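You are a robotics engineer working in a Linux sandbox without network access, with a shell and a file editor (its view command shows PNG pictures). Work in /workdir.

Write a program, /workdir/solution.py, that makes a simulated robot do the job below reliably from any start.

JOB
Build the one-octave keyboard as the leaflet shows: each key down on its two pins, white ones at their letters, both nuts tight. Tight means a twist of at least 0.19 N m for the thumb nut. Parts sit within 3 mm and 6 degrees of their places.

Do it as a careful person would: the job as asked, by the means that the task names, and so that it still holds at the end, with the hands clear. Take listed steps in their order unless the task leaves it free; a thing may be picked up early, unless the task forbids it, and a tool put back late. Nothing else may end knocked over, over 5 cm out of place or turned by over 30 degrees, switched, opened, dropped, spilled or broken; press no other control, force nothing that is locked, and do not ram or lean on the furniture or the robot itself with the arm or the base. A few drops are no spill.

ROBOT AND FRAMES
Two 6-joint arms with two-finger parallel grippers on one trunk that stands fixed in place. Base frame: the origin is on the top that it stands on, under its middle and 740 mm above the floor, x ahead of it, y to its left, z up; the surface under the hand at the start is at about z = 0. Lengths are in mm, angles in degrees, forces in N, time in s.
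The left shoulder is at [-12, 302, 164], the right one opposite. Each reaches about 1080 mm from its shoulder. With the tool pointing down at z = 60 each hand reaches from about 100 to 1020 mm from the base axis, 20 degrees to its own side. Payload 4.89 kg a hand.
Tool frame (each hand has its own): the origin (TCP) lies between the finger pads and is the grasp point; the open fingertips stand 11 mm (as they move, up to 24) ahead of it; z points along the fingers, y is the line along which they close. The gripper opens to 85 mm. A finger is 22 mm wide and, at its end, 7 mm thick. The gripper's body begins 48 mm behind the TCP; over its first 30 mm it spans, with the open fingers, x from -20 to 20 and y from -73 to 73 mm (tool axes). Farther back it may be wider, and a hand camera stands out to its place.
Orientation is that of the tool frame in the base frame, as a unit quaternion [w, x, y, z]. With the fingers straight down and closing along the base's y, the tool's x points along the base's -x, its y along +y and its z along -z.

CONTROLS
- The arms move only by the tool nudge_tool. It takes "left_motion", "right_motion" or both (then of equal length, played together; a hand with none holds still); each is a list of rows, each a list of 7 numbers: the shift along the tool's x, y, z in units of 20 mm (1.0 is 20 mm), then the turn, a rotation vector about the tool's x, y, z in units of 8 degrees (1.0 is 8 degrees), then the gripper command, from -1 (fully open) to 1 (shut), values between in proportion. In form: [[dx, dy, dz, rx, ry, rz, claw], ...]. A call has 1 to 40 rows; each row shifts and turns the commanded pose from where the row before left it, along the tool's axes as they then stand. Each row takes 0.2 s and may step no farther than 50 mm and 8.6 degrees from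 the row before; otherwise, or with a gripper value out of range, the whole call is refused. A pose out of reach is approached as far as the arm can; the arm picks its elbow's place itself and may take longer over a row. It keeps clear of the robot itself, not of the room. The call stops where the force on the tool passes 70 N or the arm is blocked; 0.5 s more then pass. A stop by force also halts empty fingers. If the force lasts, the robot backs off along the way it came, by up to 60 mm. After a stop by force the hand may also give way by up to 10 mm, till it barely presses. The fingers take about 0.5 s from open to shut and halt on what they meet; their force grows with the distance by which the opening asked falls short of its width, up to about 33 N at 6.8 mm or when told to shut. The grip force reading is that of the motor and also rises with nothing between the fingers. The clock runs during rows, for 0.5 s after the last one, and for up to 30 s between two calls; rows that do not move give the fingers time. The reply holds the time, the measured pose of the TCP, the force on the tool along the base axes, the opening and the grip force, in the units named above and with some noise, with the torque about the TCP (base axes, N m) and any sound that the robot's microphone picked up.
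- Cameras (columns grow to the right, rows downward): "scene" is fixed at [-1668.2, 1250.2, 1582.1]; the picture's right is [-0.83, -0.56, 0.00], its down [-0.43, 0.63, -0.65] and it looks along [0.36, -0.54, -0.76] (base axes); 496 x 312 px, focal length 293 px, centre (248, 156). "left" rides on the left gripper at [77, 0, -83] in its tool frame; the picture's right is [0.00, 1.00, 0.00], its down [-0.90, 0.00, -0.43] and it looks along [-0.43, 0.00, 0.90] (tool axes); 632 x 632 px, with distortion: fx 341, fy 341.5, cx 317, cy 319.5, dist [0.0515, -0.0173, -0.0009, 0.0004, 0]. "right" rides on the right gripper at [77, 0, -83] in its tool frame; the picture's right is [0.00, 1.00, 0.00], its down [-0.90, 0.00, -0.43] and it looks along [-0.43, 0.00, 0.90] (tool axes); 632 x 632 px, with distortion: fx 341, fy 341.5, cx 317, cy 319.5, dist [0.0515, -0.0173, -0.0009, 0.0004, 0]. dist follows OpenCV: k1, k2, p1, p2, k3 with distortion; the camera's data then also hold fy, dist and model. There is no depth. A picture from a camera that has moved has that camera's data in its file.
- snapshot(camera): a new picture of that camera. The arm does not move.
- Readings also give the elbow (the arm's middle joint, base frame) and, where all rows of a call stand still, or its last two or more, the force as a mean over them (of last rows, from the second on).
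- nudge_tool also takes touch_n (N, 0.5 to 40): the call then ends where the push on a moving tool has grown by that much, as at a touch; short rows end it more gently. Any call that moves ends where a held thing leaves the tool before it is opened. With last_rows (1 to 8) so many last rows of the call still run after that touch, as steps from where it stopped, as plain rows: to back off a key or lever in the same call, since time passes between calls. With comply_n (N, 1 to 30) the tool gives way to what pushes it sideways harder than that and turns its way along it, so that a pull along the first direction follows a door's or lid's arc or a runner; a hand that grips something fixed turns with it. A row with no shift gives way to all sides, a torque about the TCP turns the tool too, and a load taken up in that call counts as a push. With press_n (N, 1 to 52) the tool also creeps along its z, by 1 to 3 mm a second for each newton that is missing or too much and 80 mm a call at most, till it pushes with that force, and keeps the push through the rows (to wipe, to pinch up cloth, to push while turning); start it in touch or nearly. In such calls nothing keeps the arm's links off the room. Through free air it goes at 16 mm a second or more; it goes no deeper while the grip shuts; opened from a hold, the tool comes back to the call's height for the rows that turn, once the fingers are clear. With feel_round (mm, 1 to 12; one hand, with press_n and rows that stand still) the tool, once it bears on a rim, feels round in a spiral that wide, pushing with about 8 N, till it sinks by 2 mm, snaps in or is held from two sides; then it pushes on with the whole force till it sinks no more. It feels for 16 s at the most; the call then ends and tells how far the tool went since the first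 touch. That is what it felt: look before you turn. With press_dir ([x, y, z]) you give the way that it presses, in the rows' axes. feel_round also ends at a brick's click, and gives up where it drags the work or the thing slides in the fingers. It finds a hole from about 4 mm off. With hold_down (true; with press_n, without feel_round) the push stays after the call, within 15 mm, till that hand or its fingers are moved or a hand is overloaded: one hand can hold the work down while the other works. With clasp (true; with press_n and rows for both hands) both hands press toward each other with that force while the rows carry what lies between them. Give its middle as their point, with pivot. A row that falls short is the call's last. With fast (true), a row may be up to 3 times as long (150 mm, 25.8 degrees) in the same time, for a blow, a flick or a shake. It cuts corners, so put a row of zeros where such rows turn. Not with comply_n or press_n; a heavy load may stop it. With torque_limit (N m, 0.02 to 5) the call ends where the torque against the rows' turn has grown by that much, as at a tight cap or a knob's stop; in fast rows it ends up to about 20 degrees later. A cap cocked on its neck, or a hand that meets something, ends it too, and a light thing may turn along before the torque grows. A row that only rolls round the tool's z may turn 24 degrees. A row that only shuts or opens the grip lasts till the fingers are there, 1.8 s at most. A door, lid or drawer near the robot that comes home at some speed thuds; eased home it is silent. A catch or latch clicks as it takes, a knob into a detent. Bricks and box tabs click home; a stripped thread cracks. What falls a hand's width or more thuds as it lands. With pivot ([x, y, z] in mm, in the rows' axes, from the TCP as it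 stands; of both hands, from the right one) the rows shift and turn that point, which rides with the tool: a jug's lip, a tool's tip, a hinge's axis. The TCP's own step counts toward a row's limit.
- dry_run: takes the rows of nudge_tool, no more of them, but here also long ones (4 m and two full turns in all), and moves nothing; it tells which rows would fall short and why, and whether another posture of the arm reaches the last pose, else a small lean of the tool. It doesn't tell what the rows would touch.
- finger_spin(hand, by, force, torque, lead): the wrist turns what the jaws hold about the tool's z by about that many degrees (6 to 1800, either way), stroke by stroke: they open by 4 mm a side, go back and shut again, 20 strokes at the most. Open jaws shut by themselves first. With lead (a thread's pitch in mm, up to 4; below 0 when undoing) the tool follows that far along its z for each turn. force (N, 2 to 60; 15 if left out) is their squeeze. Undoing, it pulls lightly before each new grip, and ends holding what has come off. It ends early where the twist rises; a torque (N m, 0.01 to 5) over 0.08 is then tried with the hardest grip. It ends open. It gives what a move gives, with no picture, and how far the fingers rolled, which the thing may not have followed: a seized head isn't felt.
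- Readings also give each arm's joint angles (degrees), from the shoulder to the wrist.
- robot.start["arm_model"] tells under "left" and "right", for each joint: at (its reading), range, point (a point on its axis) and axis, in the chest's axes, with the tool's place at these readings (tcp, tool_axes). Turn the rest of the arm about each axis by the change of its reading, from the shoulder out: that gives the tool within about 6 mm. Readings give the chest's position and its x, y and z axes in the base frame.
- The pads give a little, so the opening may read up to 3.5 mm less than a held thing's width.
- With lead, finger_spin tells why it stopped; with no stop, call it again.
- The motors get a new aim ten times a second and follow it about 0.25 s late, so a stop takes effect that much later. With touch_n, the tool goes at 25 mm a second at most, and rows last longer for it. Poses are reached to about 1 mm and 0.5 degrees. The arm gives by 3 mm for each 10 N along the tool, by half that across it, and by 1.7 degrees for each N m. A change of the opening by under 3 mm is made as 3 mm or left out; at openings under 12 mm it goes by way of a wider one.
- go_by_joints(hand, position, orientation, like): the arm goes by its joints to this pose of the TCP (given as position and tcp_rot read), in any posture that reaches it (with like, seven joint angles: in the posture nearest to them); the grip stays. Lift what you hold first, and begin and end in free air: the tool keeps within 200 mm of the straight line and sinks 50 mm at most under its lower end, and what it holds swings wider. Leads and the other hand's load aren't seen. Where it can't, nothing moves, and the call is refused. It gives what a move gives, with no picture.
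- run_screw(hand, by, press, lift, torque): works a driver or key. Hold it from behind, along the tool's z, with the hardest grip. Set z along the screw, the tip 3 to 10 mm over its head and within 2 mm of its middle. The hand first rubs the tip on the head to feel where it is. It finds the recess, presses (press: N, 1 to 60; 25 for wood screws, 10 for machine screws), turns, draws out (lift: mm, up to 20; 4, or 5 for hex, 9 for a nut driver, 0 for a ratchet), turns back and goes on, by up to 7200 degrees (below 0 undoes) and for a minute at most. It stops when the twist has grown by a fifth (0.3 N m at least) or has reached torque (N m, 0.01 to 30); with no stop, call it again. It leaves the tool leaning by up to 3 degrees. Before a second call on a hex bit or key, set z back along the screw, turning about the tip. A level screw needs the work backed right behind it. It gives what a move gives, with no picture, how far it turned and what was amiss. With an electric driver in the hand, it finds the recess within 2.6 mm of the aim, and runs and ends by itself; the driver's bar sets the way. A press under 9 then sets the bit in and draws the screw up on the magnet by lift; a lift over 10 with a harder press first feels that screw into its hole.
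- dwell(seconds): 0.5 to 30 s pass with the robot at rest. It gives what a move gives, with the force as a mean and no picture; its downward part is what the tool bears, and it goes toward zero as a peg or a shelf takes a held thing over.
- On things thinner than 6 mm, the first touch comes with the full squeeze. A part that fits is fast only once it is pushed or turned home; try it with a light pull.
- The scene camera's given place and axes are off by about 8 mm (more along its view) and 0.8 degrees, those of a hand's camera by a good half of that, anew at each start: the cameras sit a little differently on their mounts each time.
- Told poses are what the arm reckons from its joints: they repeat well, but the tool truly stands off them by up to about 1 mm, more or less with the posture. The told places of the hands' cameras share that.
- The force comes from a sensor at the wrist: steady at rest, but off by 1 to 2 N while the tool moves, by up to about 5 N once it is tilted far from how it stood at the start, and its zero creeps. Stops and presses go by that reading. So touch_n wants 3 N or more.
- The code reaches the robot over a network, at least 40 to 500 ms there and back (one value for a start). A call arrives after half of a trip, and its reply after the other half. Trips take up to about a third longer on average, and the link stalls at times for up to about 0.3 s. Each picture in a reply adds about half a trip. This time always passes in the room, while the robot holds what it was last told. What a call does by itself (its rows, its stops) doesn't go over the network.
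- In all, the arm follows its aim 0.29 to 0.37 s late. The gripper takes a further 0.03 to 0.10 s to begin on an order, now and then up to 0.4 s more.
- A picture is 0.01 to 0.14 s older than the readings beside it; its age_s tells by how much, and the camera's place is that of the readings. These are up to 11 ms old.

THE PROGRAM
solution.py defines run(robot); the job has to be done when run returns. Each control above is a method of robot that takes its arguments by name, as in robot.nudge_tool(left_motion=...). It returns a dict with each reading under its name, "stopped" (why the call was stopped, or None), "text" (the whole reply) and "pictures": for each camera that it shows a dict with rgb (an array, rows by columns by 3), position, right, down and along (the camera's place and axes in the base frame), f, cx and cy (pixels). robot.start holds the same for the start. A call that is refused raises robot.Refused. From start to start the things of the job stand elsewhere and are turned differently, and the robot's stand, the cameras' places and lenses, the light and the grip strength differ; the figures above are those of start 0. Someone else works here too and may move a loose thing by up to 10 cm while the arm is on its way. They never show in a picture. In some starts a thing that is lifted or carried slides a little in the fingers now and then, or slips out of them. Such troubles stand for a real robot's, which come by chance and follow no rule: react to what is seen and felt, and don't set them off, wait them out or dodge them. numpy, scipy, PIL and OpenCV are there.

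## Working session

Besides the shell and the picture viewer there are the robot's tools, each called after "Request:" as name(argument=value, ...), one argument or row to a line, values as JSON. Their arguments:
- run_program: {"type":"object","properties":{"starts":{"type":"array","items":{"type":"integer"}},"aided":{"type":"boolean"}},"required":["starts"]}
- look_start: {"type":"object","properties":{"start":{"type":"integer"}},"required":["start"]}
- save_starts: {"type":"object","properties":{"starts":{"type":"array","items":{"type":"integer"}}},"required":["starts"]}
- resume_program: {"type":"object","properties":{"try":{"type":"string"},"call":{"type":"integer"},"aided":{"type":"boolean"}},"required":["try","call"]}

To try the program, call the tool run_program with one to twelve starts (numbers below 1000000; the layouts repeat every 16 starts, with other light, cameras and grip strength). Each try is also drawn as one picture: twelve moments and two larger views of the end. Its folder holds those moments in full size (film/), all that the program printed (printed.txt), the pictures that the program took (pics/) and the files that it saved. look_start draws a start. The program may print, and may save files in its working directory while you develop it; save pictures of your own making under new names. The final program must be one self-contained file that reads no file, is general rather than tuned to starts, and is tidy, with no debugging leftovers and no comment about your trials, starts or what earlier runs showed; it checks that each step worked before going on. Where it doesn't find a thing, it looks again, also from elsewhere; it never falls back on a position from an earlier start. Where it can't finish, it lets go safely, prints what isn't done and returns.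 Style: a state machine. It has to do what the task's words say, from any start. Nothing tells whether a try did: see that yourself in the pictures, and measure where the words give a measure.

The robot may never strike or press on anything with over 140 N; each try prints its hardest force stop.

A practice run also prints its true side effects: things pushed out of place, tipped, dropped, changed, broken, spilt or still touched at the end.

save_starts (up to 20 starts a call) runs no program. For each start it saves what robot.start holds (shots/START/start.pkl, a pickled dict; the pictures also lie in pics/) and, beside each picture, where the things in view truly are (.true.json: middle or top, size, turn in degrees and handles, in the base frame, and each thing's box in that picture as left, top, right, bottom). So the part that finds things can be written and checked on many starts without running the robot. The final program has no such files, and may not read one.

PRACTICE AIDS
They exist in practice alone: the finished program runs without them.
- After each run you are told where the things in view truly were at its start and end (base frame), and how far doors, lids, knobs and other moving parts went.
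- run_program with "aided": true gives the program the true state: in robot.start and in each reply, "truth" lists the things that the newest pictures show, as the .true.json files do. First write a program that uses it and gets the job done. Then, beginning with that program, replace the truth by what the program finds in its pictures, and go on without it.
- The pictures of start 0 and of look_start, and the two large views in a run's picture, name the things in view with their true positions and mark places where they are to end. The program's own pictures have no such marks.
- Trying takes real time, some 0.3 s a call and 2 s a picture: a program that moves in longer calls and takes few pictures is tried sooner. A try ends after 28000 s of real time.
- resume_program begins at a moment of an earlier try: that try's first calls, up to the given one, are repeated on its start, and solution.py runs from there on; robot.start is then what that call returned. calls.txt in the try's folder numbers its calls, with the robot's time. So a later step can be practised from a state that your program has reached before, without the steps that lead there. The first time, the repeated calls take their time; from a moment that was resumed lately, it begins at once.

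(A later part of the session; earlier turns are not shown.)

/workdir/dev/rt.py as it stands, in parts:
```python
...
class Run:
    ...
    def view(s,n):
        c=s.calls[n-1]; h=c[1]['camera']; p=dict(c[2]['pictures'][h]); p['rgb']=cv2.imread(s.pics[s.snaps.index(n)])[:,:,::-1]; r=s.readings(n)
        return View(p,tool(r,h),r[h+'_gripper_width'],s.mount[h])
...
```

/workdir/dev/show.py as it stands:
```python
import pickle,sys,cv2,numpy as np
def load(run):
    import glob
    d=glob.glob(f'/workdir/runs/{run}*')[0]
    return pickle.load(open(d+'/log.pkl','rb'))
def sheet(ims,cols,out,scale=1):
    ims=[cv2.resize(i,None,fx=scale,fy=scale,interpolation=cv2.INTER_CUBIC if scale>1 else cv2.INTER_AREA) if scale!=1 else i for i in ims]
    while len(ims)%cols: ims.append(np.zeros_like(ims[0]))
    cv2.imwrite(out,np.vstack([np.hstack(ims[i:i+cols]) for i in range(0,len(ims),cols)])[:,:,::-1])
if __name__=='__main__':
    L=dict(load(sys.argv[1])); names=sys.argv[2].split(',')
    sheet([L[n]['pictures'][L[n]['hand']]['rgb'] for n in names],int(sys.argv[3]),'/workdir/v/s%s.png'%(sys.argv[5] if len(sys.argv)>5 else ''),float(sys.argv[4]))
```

View /workdir/v/s1.png

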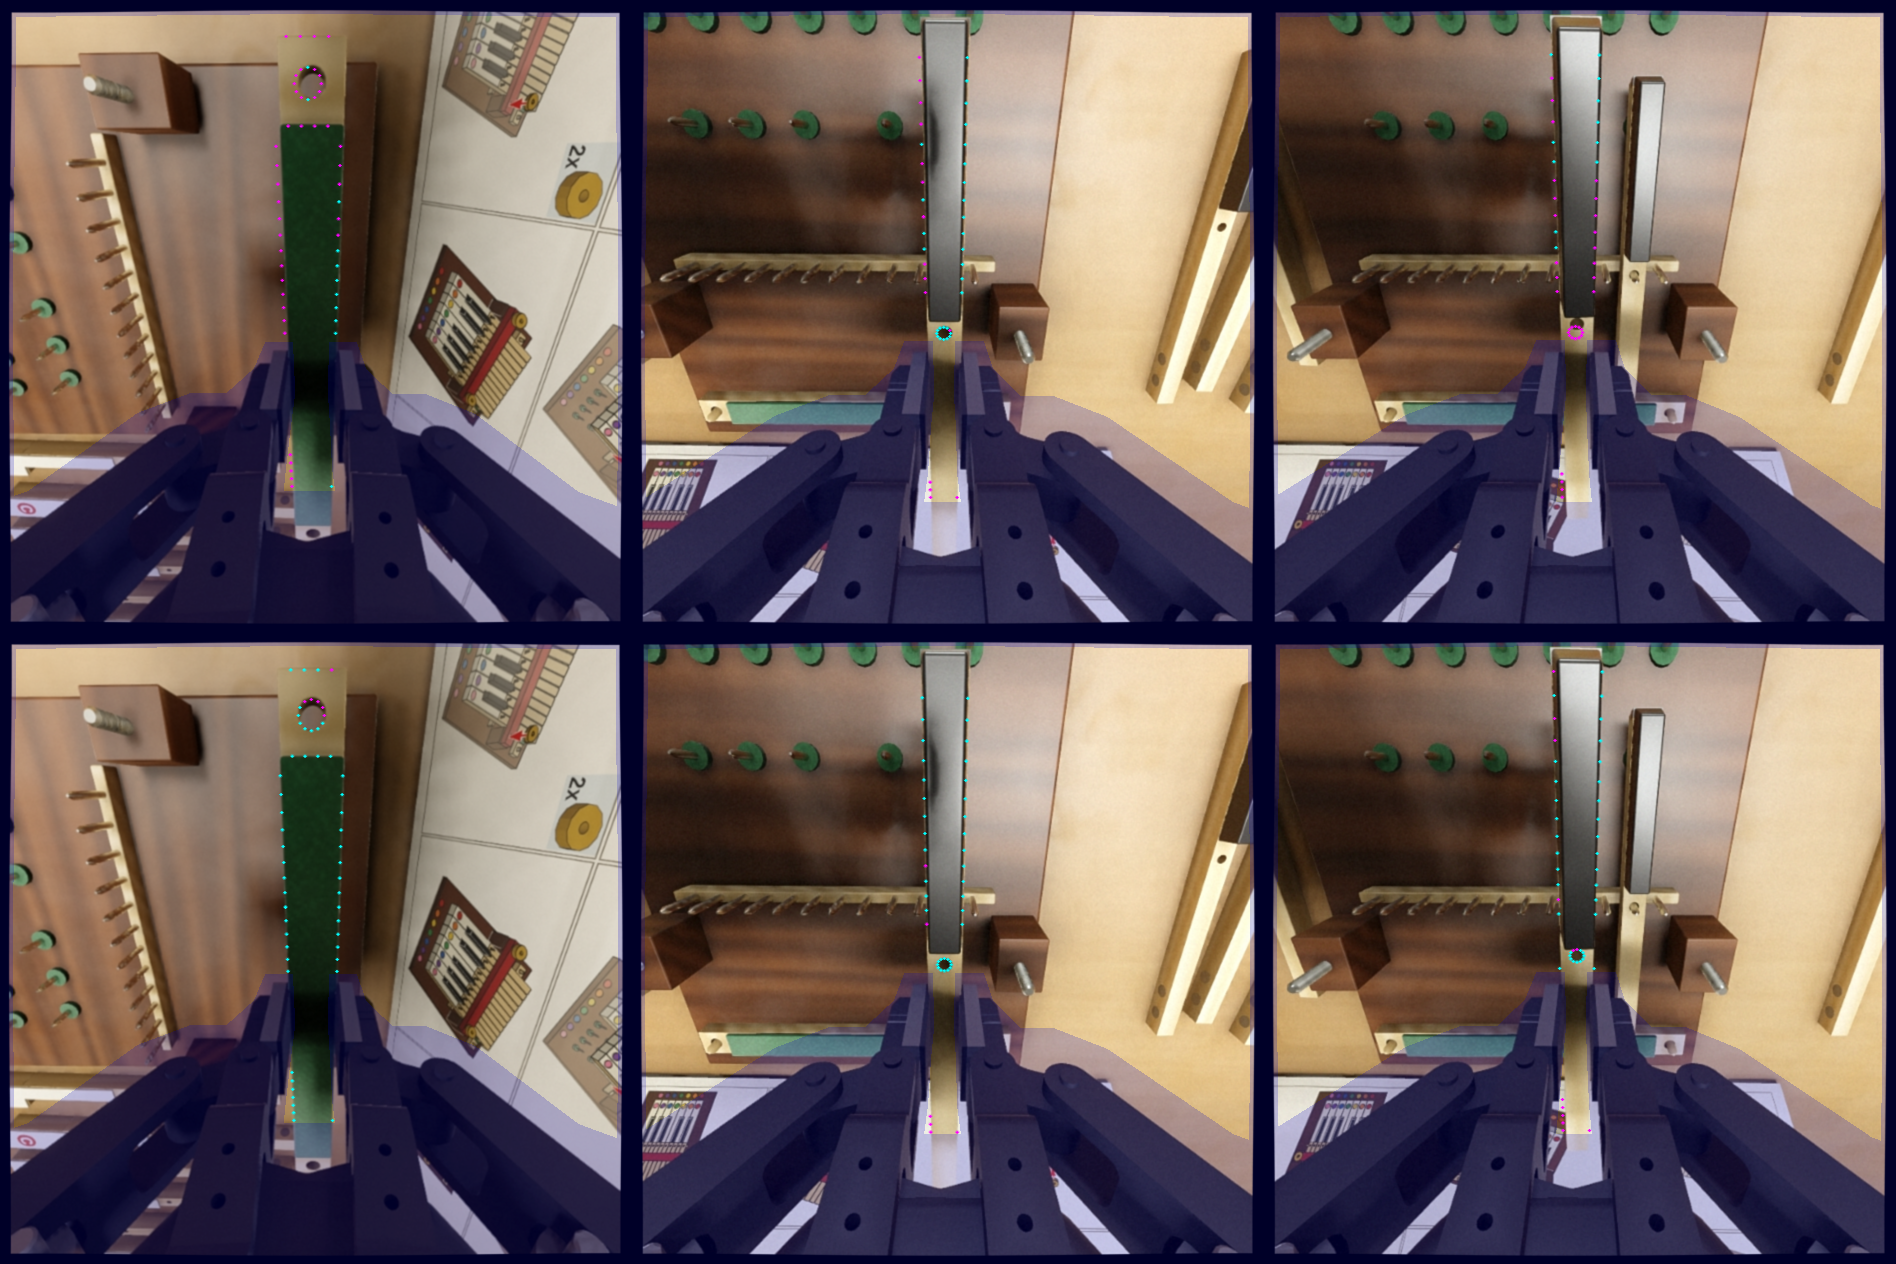

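```bash
cd /workdir/dev; cat > t6.py <<'E'
from rt import *
r=Run('011'); ims=[]
for n in (48,53,64,69):
    v=r.view(n); im=v.rgb.astype(np.uint8)
    ims.append(np.vstack([cv2.resize(im[a:b,255:365],None,fx=4.3,fy=4.3,interpolation=cv2.INTER_CUBIC) for a,b in ((5,95),(255,355),(470,570))]))
sheet(ims,4,'../v/s1.png')
E
python3 t6.py
```

```text
(no output)
```

View /workdir/v/s1.png

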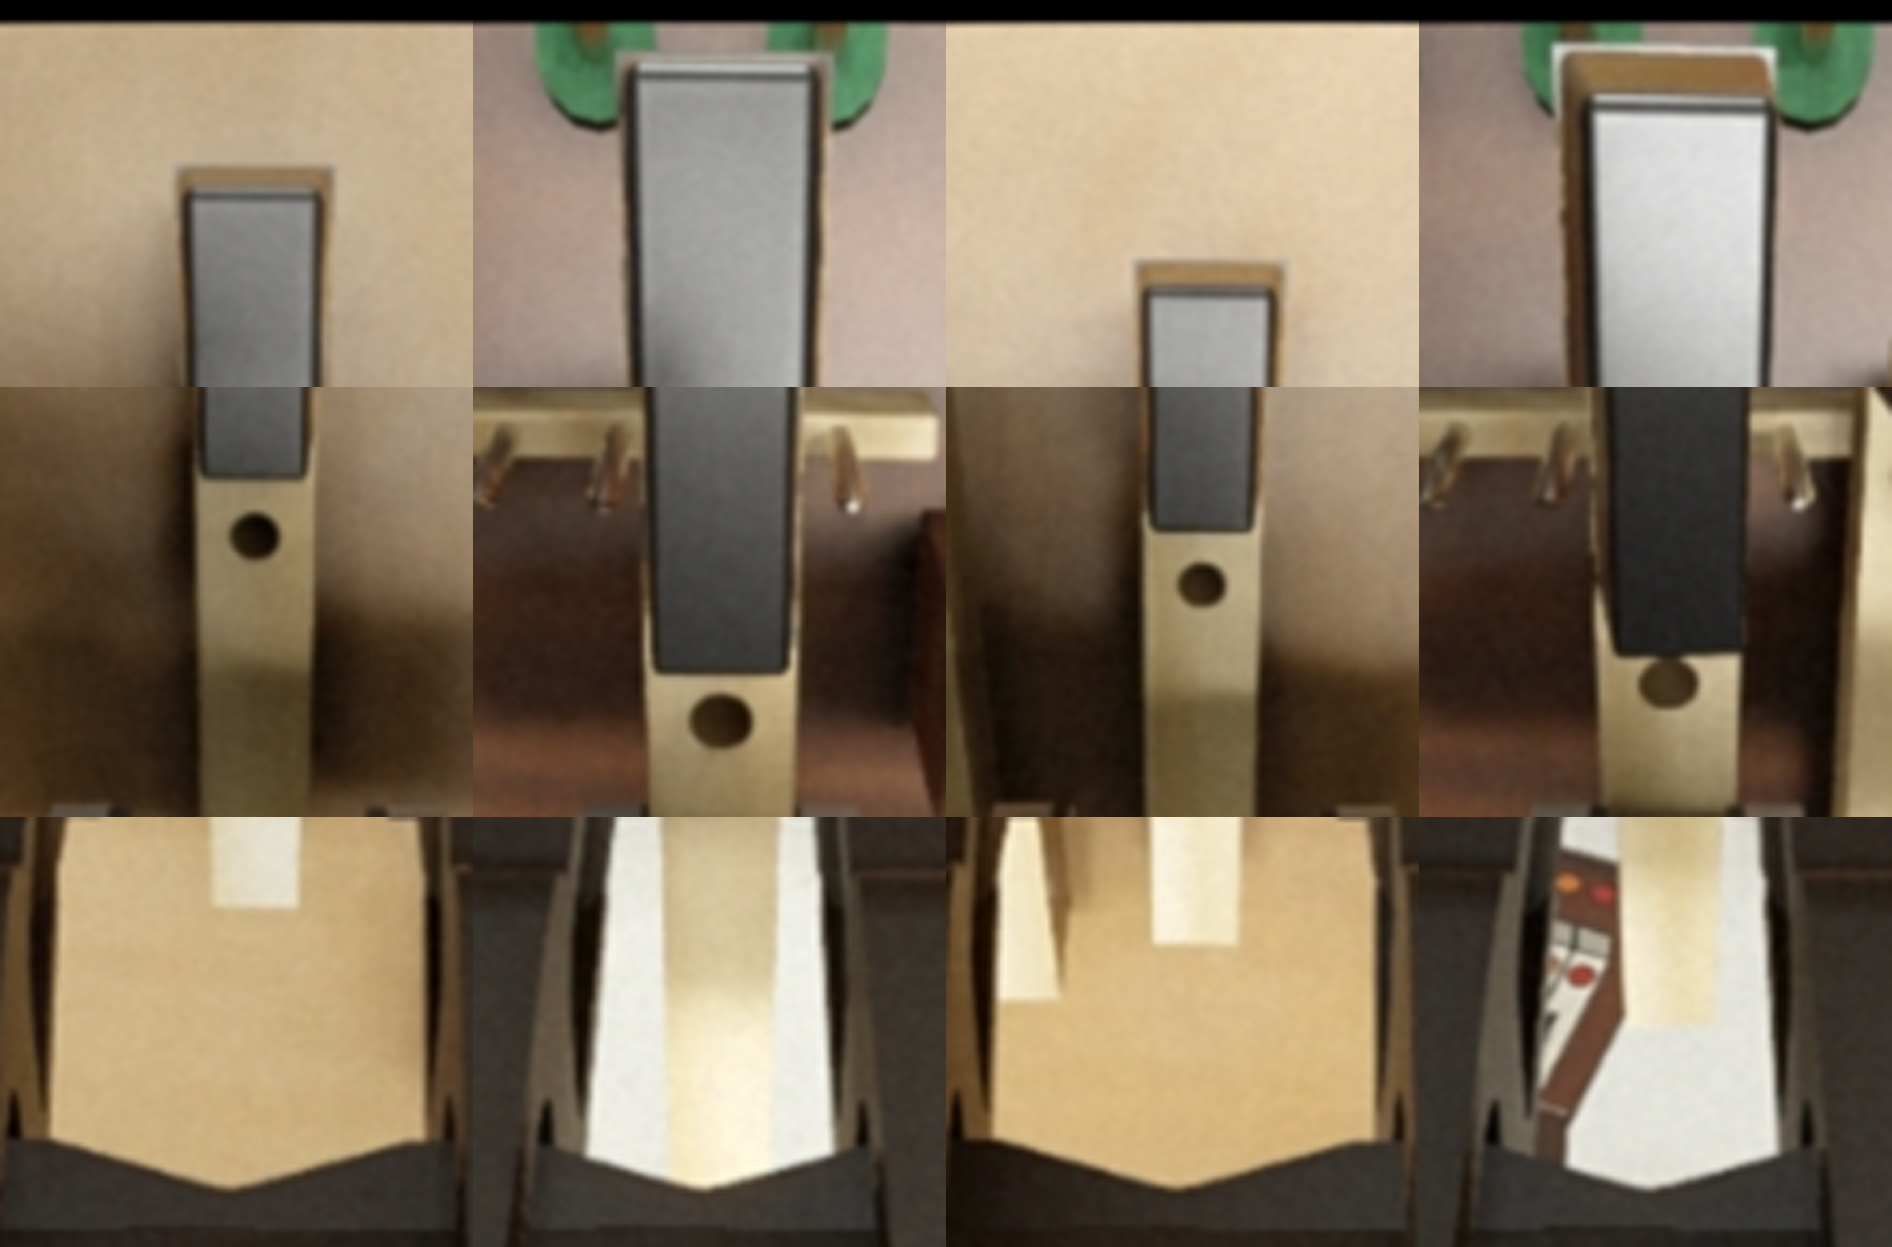

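```bash
cd /workdir && ls && wc -l src/*.py dev/*.py && cat dev/build.sh dev/hook.py && cat src/a_base.py src/b_shapes.py
```

```text
dev
pics
runs
shots
solution.py
src
start0
v
   54 src/a_base.py
  155 src/b_shapes.py
  255 src/c_vision.py
  235 src/d_arm.py
  313 src/e_job.py
   52 dev/ba1.py
   42 dev/base.py
   29 dev/e1.py
   19 dev/e2.py
   23 dev/e3.py
   41 dev/e4.py
   27 dev/e5.py
   56 dev/geo.py
   37 dev/hook.py
   17 dev/m1.py
   25 dev/m2.py
   32 dev/m3.py
   45 dev/m4.py
   32 dev/rt.py
   12 dev/show.py
   17 dev/t1.py
   18 dev/t2.py
   15 dev/t3.py
   11 dev/t4.py
    5 dev/t5.py
    6 dev/t6.py
   19 dev/vt.py
 1592 total
cd /workdir; cat src/[a-e]_*.py dev/hook.py $1 > solution.py; python3 -m pyflakes solution.py 2>/dev/null | head


# ---- development hook
import pickle as _pickle, time as _time
np.set_printoptions(suppress=True, linewidth=200, precision=2)
_calls = []
_out = open("log.txt", "w")


def log(*a):
    print(len(_calls), *[round(float(x), 2) if isinstance(x, (float, np.floating)) else x for x in a], file=_out, flush=True)


class _Spy:
    def __init__(self, robot):
        self._r = robot; self.start = robot.start; self.Refused = robot.Refused

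    def __getattr__(self, name):
        def call(**kw):
            r = getattr(self._r, name)(**kw)
            _calls.append((name, kw, {k: ({c: {a: b for a, b in p.items() if a != "rgb"} for c, p in v.items()} if k == "pictures" else v) for k, v in r.items()}))
            return r
        return call


_run = run


def run(robot):
    t = _time.process_time()
    try:
        _run(_Spy(robot))
    except BaseException:
        import traceback; log(traceback.format_exc()); print("CRASH", traceback.format_exc()[-300:])
    finally:
        log("cpu", _time.process_time() - t)
        _pickle.dump(({k: v for k, v in robot.start.items() if k != "pictures"}, _calls), open("calls.pkl", "wb"))
"""Builds the one-octave keyboard in the leaflet's order.

Lengths are in mm, angles in degrees, poses are 4 x 4 matrices in the base frame.
Parts are found by fitting the edges of their shapes to the hand cameras' pictures.
"""
import itertools
from functools import lru_cache

import cv2
import numpy as np
from scipy.spatial.transform import Rotation

# ---------------------------------------------------------------- poses

inv = np.linalg.inv
norm = np.linalg.norm


def pose(x=0.0, y=0.0, z=0.0, yaw=0.0, pitch=0.0, roll=0.0):
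    (cy, cp, cr), (sy, sp, sr) = (f(np.radians([yaw, pitch, roll])) for f in (np.cos, np.sin))
    return np.array([[cy * cp, cy * sp * sr - sy * cr, cy * sp * cr + sy * sr, x],
                     [sy * cp, sy * sp * sr + cy * cr, sy * sp * cr - cy * sr, y],
                     [-sp, cp * sr, cp * cr, z],
                     [0.0, 0.0, 0.0, 1.0]])


def from_step(step):
    """The pose for six numbers: a shift and a rotation vector."""
    result = pose(*step[:3])
    result[:3, :3] = cv2.Rodrigues(np.radians(np.asarray(step[3:], float)))[0]
    return result


def to_step(matrix):
    return np.r_[matrix[:3, 3], Rotation.from_matrix(matrix[:3, :3]).as_rotvec(degrees=True)]


def apply(matrix, points):
    return np.asarray(points) @ matrix[:3, :3].T + matrix[:3, 3]


def wrap(angle):
    return (angle + 180.0) % 360.0 - 180.0


def yaw_of(matrix):
    return np.degrees(np.arctan2(-matrix[0, 1], matrix[1, 1]))


def apart(a, b):
    return norm(a[:3, 3] - b[:3, 3])


DOWN = pose(pitch=180.0)

# ---------------------------------------------------------------- shapes
# A shape's x runs along its length (a key's toward its tail), its origin lies on its underside.
# An edge's tone weighs the logarithms of red, green and blue so that its inside comes out higher.

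ANY, PALE, WHITER = (0, 0, 0), (0, 0, 1), (-1, 0, 1)
GREEN, RED, HOLE = (-1, 1, 0), (1, -1, 0), (-1, 0, 0)


def line(start, end, z, tone, foot=None, flare=0.0):
    """Edge points, inside on the left. With a foot: the outline of a wall from z down to there."""
    start, end = np.array(start, float), np.array(end, float)
    length = norm(end - start)
    count = max(4, int(length / 5))
    dx, dy = (end - start) / length
    return [(*(start + (end - start) * (i + 1) / (count + 1)), z, dy, -dx, z if foot is None else foot, flare, *tone)
            for i in range(count)]


def ring(x, y, z, radius, tone, foot=None):
    angles = np.linspace(0, 2 * np.pi, max(12, int(2 * radius)), endpoint=False)
    return [(x + radius * c, y + radius * s, z, c, s, z if foot is None else foot, 0.0, *tone)
            for c, s in zip(np.cos(angles), np.sin(angles))]


def sides(x0, x1, y0, y1, *look):
    return [line((x0, y0), (x1, y0), *look), line((x1, y1), (x0, y1), *look)]


def ends(x0, x1, y0, y1, *look):
    return [line((x0, y1), (x0, y0), *look), line((x1, y0), (x1, y1), *look)]


def outline(*args):
    return sides(*args) + ends(*args)


class Shape:
    """Boxes (x0, x1, y0, y1, z0, z1) that fill a thing, its edges in groups, and its dark spots."""

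    def __init__(self, boxes, groups, spots, width=None):
        self.boxes, self.spots, self.width = np.array(boxes, float), np.array(spots, float), width
        rows = np.vstack(groups)
        self.points, self.tone = rows[:, :3], rows[:, 7:]
        self.outward = np.c_[rows[:, 3:5], np.zeros(len(rows))]
        self.feet = np.c_[rows[:, :2] + rows[:, 3:5] * rows[:, 6:7], rows[:, 5]]
        self.group = np.repeat(np.arange(len(groups)), [len(g) for g in groups])
        low, high = self.boxes[:, ::2].min(0), self.boxes[:, 1::2].max(0)
        self.middle = (low + high) / 2
        self.hull = np.array([(x, y, z) for x0, x1, y0, y1, z0, z1 in self.boxes
                              for x in np.linspace(x0, x1, 2 + int((x1 - x0) / 25))
                              for y in (y0, y1) for z in (z0, z1)])


NOTES = "CDEFGAB"
HEAD_Y = {note: (3 - i) * 23.5 for i, note in enumerate(NOTES)}
TAIL_Y = dict(zip(NOTES, (75.2, 47.0, 18.8, 5.04, -21.82, -48.68, -75.54)))
SHARP_Y = (61.1, 32.9, -8.39, -35.25, -62.11)
DISC_HUE = dict(zip(NOTES, (0, 27, 52, 140, 215, 275, 330)))
DISC_X, WHITE_PIN_X, SHARP_PIN_X, STUD_X, STUD_Y, PEG_X = -118.0, -110.0, -68.0, 30.0, 100.0, 105.0
BOARD_Z, KEY_Z, PIN_Z, POST_Z, STUD_Z, PEG_Z, RAIL_Z = 16.0, 30.0, 56.0, 52.0, 77.0, 36.0, 66.0


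def key_tail(half):
    return sides(0, 125, -half, half, 16, PALE) + [line((125, -half), (125, half), 16, PALE), ring(0, 0, 16, 2.35, HOLE)]


def white_key(note):
    half = 6.45 if note in "CDE" else 6.1
    right, left = (HEAD_Y[note] - TAIL_Y[note] + side * 11.15 for side in (-1, 1))
    return Shape(
        [(-137, -85, right, left, 0, 18), (-85, -10, -half, half, 0, 18), (-10, 125, -half, half, 0, 16)],
        sides(-137, -85, right, left, 18, PALE) + sides(-85, -10, -half, half, 18, PALE) + key_tail(half)
        + [line((-10, -half), (-10, half), 18, WHITER), line((-137, left), (-137, right), 18, PALE)],
        [(0, 0, 16)], 2 * half)


def sharp_key():
    return Shape([(-83, 125, -5.85, 5.85, 0, 16), (-82, -10, -4.8, 4.8, 16, 29)],
                 sides(-80, -10, -4.8, 4.8, 29, ANY, 16, 1.0) + key_tail(5.85), [(0, 0, 16)], 11.7)


def any_key():
    """A key of which only the tail has been seen."""
    return Shape([(-83, 125, -6.1, 6.1, 0, 16)], key_tail(6.1), [(0, 0, 16)])


def felt_rail():
    return Shape(
        [(-106, 106, -9, 9, 0, 11), (-86, 86, -9, 9, 11, 14)],
        outline(-86, 86, -9, 9, 13.5, GREEN) + ends(-106, 106, -9, 9, 11, PALE)
        + [ring(x, 0, 11, 3.6, HOLE) for x in (-96, 96)],
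        [(96, 0, 11)], 18.0)


def stop_rail():
    return Shape(
        [(-114, 114, -11, 11, 0, 14)],
        outline(-114, 114, -11, 11, 14, RED, 0) + [ring(x, 0, 14, 3.65, HOLE) for x in (-100, 100)],
        [(100, 0, 14)], 22.0)


def thumb_nut():
    rim = ring(0, 0, 13, 12.7, ANY)
    return Shape([(-13, 13, -13, 13, 0, 13)],
                 [rim[i:i + 7] for i in range(0, len(rim), 7)] + [ring(0, 0, 13, 3.1, HOLE)],
                 [(0, 0, 13)], 25.1)


def key_frame():
    pins = [(WHITE_PIN_X, y) for y in HEAD_Y.values()] + [(SHARP_PIN_X, y) for y in SHARP_Y]
    boxes = [(-164.3, 134, -117.3, 117.3, 0, BOARD_Z), (-2.6, 2.6, -87.6, 87.6, BOARD_Z, KEY_Z),
             (-1.8, 1.8, -78, 78, KEY_Z, PIN_Z)] + [(x - 1.8, x + 1.8, y - 1.8, y + 1.8, 20, 38) for x, y in pins]
    groups = outline(*boxes[0][:4], BOARD_Z, ANY, 0) + outline(*boxes[1][:4], KEY_Z, PALE, BOARD_Z)
    groups += [ring(-151, y, BOARD_Z, 8, ANY) for y in HEAD_Y.values()]
    groups += [ring(x, y, 19.6, 6.05, GREEN, BOARD_Z) for x, y in pins]
    for side in (-1, 1):
        post = (14.1, 45.9, *sorted((88.3 * side, 114 * side)))
        groups += outline(*post, POST_Z, ANY)
        boxes += [(*post, BOARD_Z, POST_Z),
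                  (STUD_X - 3, STUD_X + 3, STUD_Y * side - 3, STUD_Y * side + 3, POST_Z, STUD_Z),
                  (PEG_X - 3, PEG_X + 3, 96 * side - 3, 96 * side + 3, BOARD_Z, PEG_Z)]
    return Shape(boxes, groups, [(*pins[i], 20) for i in (1, 5, 9)])


SHAPES = {**{note: white_key(note) for note in NOTES}, "key": any_key(), "sharp": sharp_key(),
          "felt rail": felt_rail(), "stop rail": stop_rail(), "nut": thumb_nut(), "frame": key_frame()}


class Thing:
    def __init__(self, kind, place):
        self.kind, self.pose = kind, place

    @property
    def shape(self):
        return SHAPES[self.kind]

    @property
    def middle(self):
        return apply(self.pose, self.shape.middle)


def fingertip(opening):
    """How far the fingertips stand ahead of the TCP."""
    return np.sqrt(57.5 ** 2 - (opening / 2 - 5.5) ** 2) - 33.0


@lru_cache(maxsize=None)
def finger_slices(opening):
    """Cross sections of the finger on the tool's +y side, four corners each, from its tip up."""
    half, tip = opening / 2, fingertip(opening)
    slices = [(tip, 11, half, half + 7.5), (tip - 18, 11, half, half + 9), (tip - 37, 12, half, half + 17),
              (tip - 42, 19, half + 1, half + 22), (tip - 51, 20, half + 2, half + 32),
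              (-48, 20, 9, max(52, half + 32)), (-48.1, 20, 0, max(52, half + 32)), (-66, 30, 0, max(63, half + 32))]
    return np.array([[(x, y, z) for x in (-wide, wide) for y in (inner, outer)] for z, wide, inner, outer in slices])
```

```bash
cd /workdir && cat src/c_vision.py
```

```text
# ---------------------------------------------------------------- vision

ON_TABLE = (30, 30, 0.01, 0.01, 0.01, 10)     # how freely a fit may shift and turn a thing


def sample(image, pixels):
    flat = np.asarray(pixels, np.float32).reshape(-1, pixels.shape[-2], 2)
    values = cv2.remap(image, flat, None, cv2.INTER_LINEAR, borderMode=cv2.BORDER_REPLICATE)
    return values.reshape(pixels.shape[:-1] + image.shape[2:])


class View:
    """A hand camera's picture, freed of distortion. The mount corrects the camera's told place."""

    def __init__(self, picture, tool, opening, mount):
        self.lens = np.array([[picture["f"], 0, picture["cx"]],
                              [0, picture.get("fy", picture["f"]), picture["cy"]], [0, 0, 1.0]])
        raw = np.asarray(picture["rgb"], np.float32)
        size = raw.shape[1::-1]
        maps = cv2.initUndistortRectifyMap(self.lens, np.array(picture.get("dist", [0] * 5), float), None,
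                                           self.lens, size, cv2.CV_32FC1)
        self.rgb = cv2.GaussianBlur(cv2.remap(raw, *maps, cv2.INTER_CUBIC), (0, 0), 0.6).clip(0, 255)
        self.log = np.log(self.rgb + 10)
        self.told = pose(*picture["position"])
        self.told[:3, :3] = Rotation.from_matrix(np.c_[picture["right"], picture["down"], picture["along"]]).as_matrix()
        self.tool, self.mount = tool, mount
        covered = cv2.remap(np.zeros(raw.shape[:2], np.uint8), *maps, cv2.INTER_NEAREST, borderValue=1)
        slices = finger_slices(round(opening))
        for side, pair in itertools.product((1, -1), zip(slices, slices[1:])):
            pixels = self.project(apply(tool, np.vstack(pair) * (1, side, 1)))
            cv2.fillConvexPoly(covered, cv2.convexHull(pixels.round().astype(np.int32)), 1)
        self.free = 1.0 - cv2.dilate(covered, np.ones((9, 9))).astype(np.float32)
        self.free[[0, -1]] = self.free[:, [0, -1]] = 0

    @property
    def camera(self):
        return self.told @ self.mount

    def project(self, points):
        local = apply(inv(self.camera), points)
        return local[..., :2] / np.maximum(local[..., 2:], 1.0) * self.lens.diagonal()[:2] + self.lens[:2, 2]

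    def on_level(self, pixels, z):
        """The points at height z that these pixels show."""
        camera = self.camera
        rays = np.c_[pixels, np.ones(len(pixels))] @ (camera[:3, :3] @ inv(self.lens)).T
        return camera[:3, 3] + rays * ((z - camera[2, 3]) / np.minimum(rays[:, 2], -0.05))[:, None]

    def shows(self, points, things=()):
        """Which points are in the picture, with neither the fingers nor these things before them."""
        seen = sample(self.free, self.project(points)) > 0.99
        for thing in things:
            to_thing = inv(thing.pose)
            eye = apply(to_thing, self.camera[:3, 3])
            rays = apply(to_thing, points) - eye + 1e-9
            cuts = (thing.shape.boxes.reshape(-1, 3, 2) - eye[:, None]) / rays[:, None, :, None]
            enter, leave = cuts.min(3).max(2), cuts.max(3).min(2)
            seen &= ~((enter < leave) & (enter < 1 - 2.0 / norm(rays, axis=1, keepdims=True))).any(1)
        return seen


class Match:
    """Where a picture has edges within reach (pixels) of those of a thing."""

    def __init__(self, view, thing, others, reach):
        shape, self.view = thing.shape, view
        eye = apply(inv(thing.pose), view.camera[:3, 3])
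        top, foot = (((p - eye) * shape.outward).sum(1) / (eye[2] - p[:, 2]) for p in (shape.points, shape.feet))
        points = np.where((foot > top)[:, None], shape.feet, shape.points)
        seen = view.shows(apply(thing.pose, points + 0.8 * shape.outward), [thing, *others])
        self.points, self.group, self.share = points[seen], shape.group[seen], seen.mean()
        if not seen.any():
            self.found, self.offset = np.zeros(0, bool), np.zeros(0)
            return
        outward, tone = shape.outward[seen], shape.tone[seen]
        pixels = view.project(apply(thing.pose, self.points))
        along = view.project(apply(thing.pose, self.points + 0.1 * np.cross((0, 0, 1), outward))) - pixels
        along /= norm(along, axis=1, keepdims=True)
        self.normal = np.c_[-along[:, 1], along[:, 0]]
        steps = np.arange(-reach - 2, reach + 2.01, 0.5)
        across = pixels[:, None] + self.normal[:, None] * steps[:, None]
        colours = sum(sample(view.rgb, across + k * along[:, None]) for k in (-0.8, 0, 0.8)) / 3
        inner, outer, steps = colours[:, :-4], colours[:, 4:], steps[2:-2]
        change = np.log((inner + 10) / (outer + 10))
        signed = (change * tone[:, None]).sum(2)
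        right_way = np.where(tone.any(1)[:, None], signed, norm(change, axis=2) / 2) > 0.04
        strength = norm(inner - outer, axis=2) * right_way * (sample(view.free, across[:, 2:-2]) > 0.5)
        best = np.argmax(strength * np.exp(-0.7 * (steps / reach) ** 2), axis=1)
        peak = strength[np.arange(len(best)), best]
        weight = (strength - 0.6 * peak[:, None]).clip(0) * (abs(steps - steps[best, None]) <= 1.5)
        self.offset = (weight * steps).sum(1) / np.maximum(weight.sum(1), 1e-6)
        self.pixels = pixels + self.normal * self.offset[:, None]
        self.found = peak > 6

    def equations(self, place):
        """The misfits in pixels, and how they change with a step of the thing and of the mount."""
        view, points, normal = self.view, self.points[self.found], self.normal[self.found]
        relative = inv(view.camera) @ place
        local = apply(relative, points)
        misfit = ((view.project(apply(place, points)) - self.pixels[self.found]) * normal).sum(1)
        slope = normal * view.lens.diagonal()[:2] / local[:, 2:]
        slope = np.c_[slope, -(slope * local[:, :2]).sum(1) / local[:, 2]]
        turned = slope @ relative[:3, :3]
        return misfit, np.c_[turned, np.radians(np.cross(points, turned)), -slope, -np.radians(np.cross(local, slope))]


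def fit(views, thing, others=(), freedom=ON_TABLE, reaches=(6, 4, 2.5, 2), calibrate=False):
    """Moves a thing onto its edges in the views; with calibrate, their camera's mount as well."""
    start, mount = thing.pose, views[0].mount
    prior = np.r_[freedom, (8, 8, 10, 1, 1, 1) if calibrate else np.full(6, 1e-4)] ** -2.0
    for reach in reaches:
        matches = [m for m in (Match(view, thing, others, reach) for view in views) if m.found.any()]
        for _ in range(4 if matches else 0):
            misfit, slopes = (np.concatenate(part) for part in zip(*(m.equations(thing.pose) for m in matches)))
            weighted = slopes.T / (1 + (misfit / max(0.5, reach / 3)) ** 2) ** 2
            moved = np.r_[to_step(inv(start) @ thing.pose), to_step(mount) * calibrate]
            step = -np.linalg.solve(weighted @ slopes + np.diag(prior), weighted @ misfit + prior * moved)
            thing.pose = thing.pose @ from_step(step[:6])
            if calibrate:
                mount[:] = mount @ from_step(step[6:])
    return support(views, thing, others)


def support(views, thing, others=()):
    """How well a thing's edges show where it is thought to be (0 to 1), and the share of them in view."""
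    matches = [Match(view, thing, others, 2.5) for view in views]
    group = np.concatenate([m.group for m in matches])
    hit = np.concatenate([m.found & (abs(m.offset) < 1.3) for m in matches])
    count = np.bincount(group, minlength=1)
    if count.max() < 3:
        return 0.0, 0.0
    rates = np.bincount(group, hit)[count >= 3] / count[count >= 3]
    return (rates.mean() + hit.mean()) / 2, max(m.share for m in matches)


def dark_spots(view, radius, count):
    """Pixels of round dark spots of about this radius (mm), the plainest first."""
    sigma = max(1.0, 0.75 * radius * view.lens[0, 0] / (view.camera[2, 3] - 15))
    smooth = cv2.GaussianBlur(view.log, (0, 0), sigma)
    xx, yy, xy = (cv2.Sobel(smooth, cv2.CV_32F, *order) / 4 for order in ((2, 0), (0, 2), (1, 1)))
    depth = ((xx + yy) / 2 - np.hypot((xx - yy) / 2, xy)).max(2) * sigma ** 2 * view.free
    rows, columns = np.nonzero((depth > 0.025) & (depth == cv2.dilate(depth, np.ones((7, 7)))))
    return np.c_[columns, rows][np.argsort(-depth[rows, columns])[:count]].astype(float)


def guesses(view, kind, pixels, least):
    """Poses of a kind of thing that put one of its dark spots at a pixel and match the picture, best first."""
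    shape = SHAPES[kind]
    keep = np.flatnonzero(shape.tone.any(1) & (shape.tone != HOLE).any(1))
    keep = keep[::1 + len(keep) // 70]
    probes = np.vstack([shape.points[keep] + s * 3 * shape.outward[keep] for s in (-1, 1)])
    yaws = np.arange(0, 360, 1.5)
    result = []
    for spot in shape.spots:
        turned = np.array([apply(pose(yaw=yaw), probes - spot) for yaw in yaws])
        for point in view.on_level(pixels, spot[2]):
            where = view.project(turned + point)
            colour, free = sample(view.log, where), sample(view.free, where)
            change = ((colour[:, :len(keep)] - colour[:, len(keep):]) * shape.tone[keep]).sum(2)
            seen = free[:, :len(keep)] * free[:, len(keep):]
            score = ((change / 0.15).clip(-1, 1) * seen).sum(1) / np.maximum(seen.sum(1), 0.6 * len(keep))
            for turn in (0, 180):
                best = np.argmax(score * (abs(wrap(yaws - yaws[score.argmax()] - turn)) < 5))
                if score[best] > least:
                    result.append((score[best], pose(*point, yaws[best]) @ pose(*-spot)))
    return [place for _, place in sorted(result, key=lambda pair: -pair[0])]


def colours(view, place, rows):
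    """The logarithms of the colours at these points of a thing; not numbers where they are hidden."""
    points = apply(place, np.array(rows)[:, :3])
    seen = view.shows(points)
    return sample(view.log, view.project(points))[seen] if seen.mean() > 0.25 else np.full((1, 3), np.nan)


def looks_like_nut(view, place):
    top, around = (colours(view, place, ring(0, 0, 13, radius, ANY)) for radius in (8, 19))
    return top[:, 0].std() < 0.12 and norm(np.median(top, 0) - np.median(around, 0)) > 0.1


def kind_of_key(view, place):
    """The note of the key whose tail has this pose, "sharp", "key" if that can't be seen, None if it is no key."""
    tail, neck, cap = (np.median(colours(view, place, line((x0, 0), (x1, 0), z, ANY)), 0)
                       for x0, x1, z in ((5, 120, 16), (-60, -15, 18), (-60, -15, 27)))
    if cap[0] < tail[0] - 1.0 and neck[0] < tail[0] - 1.0:
        return "sharp"
    if min(neck @ (1, 0, -1), cap @ (1, 0, -1)) > tail @ (1, 0, -1) - 0.05 and cap[0] > tail[0] - 0.5:
        return None
    if not view.shows(apply(place, [(x, y, 18) for x in (-126, -95) for y in (-12, 12)])).all():
        return "key"
    costs = {}
    for note in NOTES:
        disc, ivory = (np.exp(colours(view, place, ring(x, HEAD_Y[note] - TAIL_Y[note], 18, radius, ANY)))
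                       for x, radius in ((DISC_X, 6), (DISC_X + 20, 5)))
        hue, saturation, _ = cv2.cvtColor(np.float32([[disc.mean(0) / np.median(ivory, 0)]]), cv2.COLOR_RGB2HSV)[0, 0]
        match = Match(view, Thing(note, place), (), 2.5)
        head = (match.found & (abs(match.offset) < 1.5))[match.group < 2]
        if len(head) > 5 and np.log(np.median(ivory, 0)) @ (1, 0, -1) < tail @ (1, 0, -1) - 0.05 and saturation > 0.08:
            costs[note] = abs(wrap(hue - DISC_HUE[note])) / 25 + 2.5 * (1 - head.mean())
    if costs and min(costs.values()) < 2.0:
        return min(costs, key=costs.get)
    return "sharp" if support([view], Thing("sharp", place))[0] > 0.75 and cap[0] < tail[0] else "key"


def find_frame(view):
    """The key frame as one picture shows it, and how well."""
    best, best_quality = None, 0.0
    for place in guesses(view, "frame", dark_spots(view, 5, 25), 0.4)[:14]:
        frame = Thing("frame", place)
        quality, share = fit([view], frame, freedom=(30, 30, 8, 1, 1, 10), reaches=(10, 6, 4, 2.5, 2))
        if share > 0.55 and quality > best_quality:
            best, best_quality = Thing("frame", pose(*frame.pose[:2, 3], 0, yaw_of(frame.pose))), quality
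    return best, best_quality


def overlap(a, b):
    """Whether two things claim the same place."""
    middles = (a.shape.boxes[:, ::2] + a.shape.boxes[:, 1::2]) / 2
    return (box_gaps(b, apply(a.pose, middles)) < 1).any()


def box_gaps(thing, points):
    """The distances of points from a thing, below zero inside it."""
    boxes, local = thing.shape.boxes, apply(inv(thing.pose), points)[:, None]
    beyond = np.maximum(boxes[:, ::2] - local, local - boxes[:, 1::2])
    return (norm(beyond.clip(0), axis=2) + beyond.max(2).clip(max=0)).min(1)


def find_parts(view, others):
    """The parts that lie upright on the table."""
    pixels = dark_spots(view, 2.8, 60)
    found = []
    for kind in ("key", "felt rail", "stop rail", "nut"):
        if kind == "nut":
            places = [pose(*point[:2]) for point in view.on_level(pixels, 13)]
            places = [place for place in places if looks_like_nut(view, place)]
        else:
            places = guesses(view, kind, pixels, 0.55)
        for place in places[:24]:
            part = Thing(kind, place)
            if fit([view], part, others, reaches=(4, 2.5))[0] < 0.6:
                continue
            if kind == "key":
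                part.kind = kind_of_key(view, part.pose)
            if part.kind is None or (kind == "nut" and not looks_like_nut(view, part.pose)):
                continue
            quality, share = fit([view], part, others, reaches=(2.5, 2))
            if quality > (0.85 if kind == "nut" else 0.7) and share > 0.45:
                found.append((quality + 0.2 * share - 0.2 * (part.kind == "key"), part))
    parts = []
    for _, part in sorted(found, key=lambda pair: -pair[0]):
        if not any(overlap(part, other) or overlap(other, part) for other in [*parts, *others]):
            part.q = _; parts.append(part)
    return parts
```

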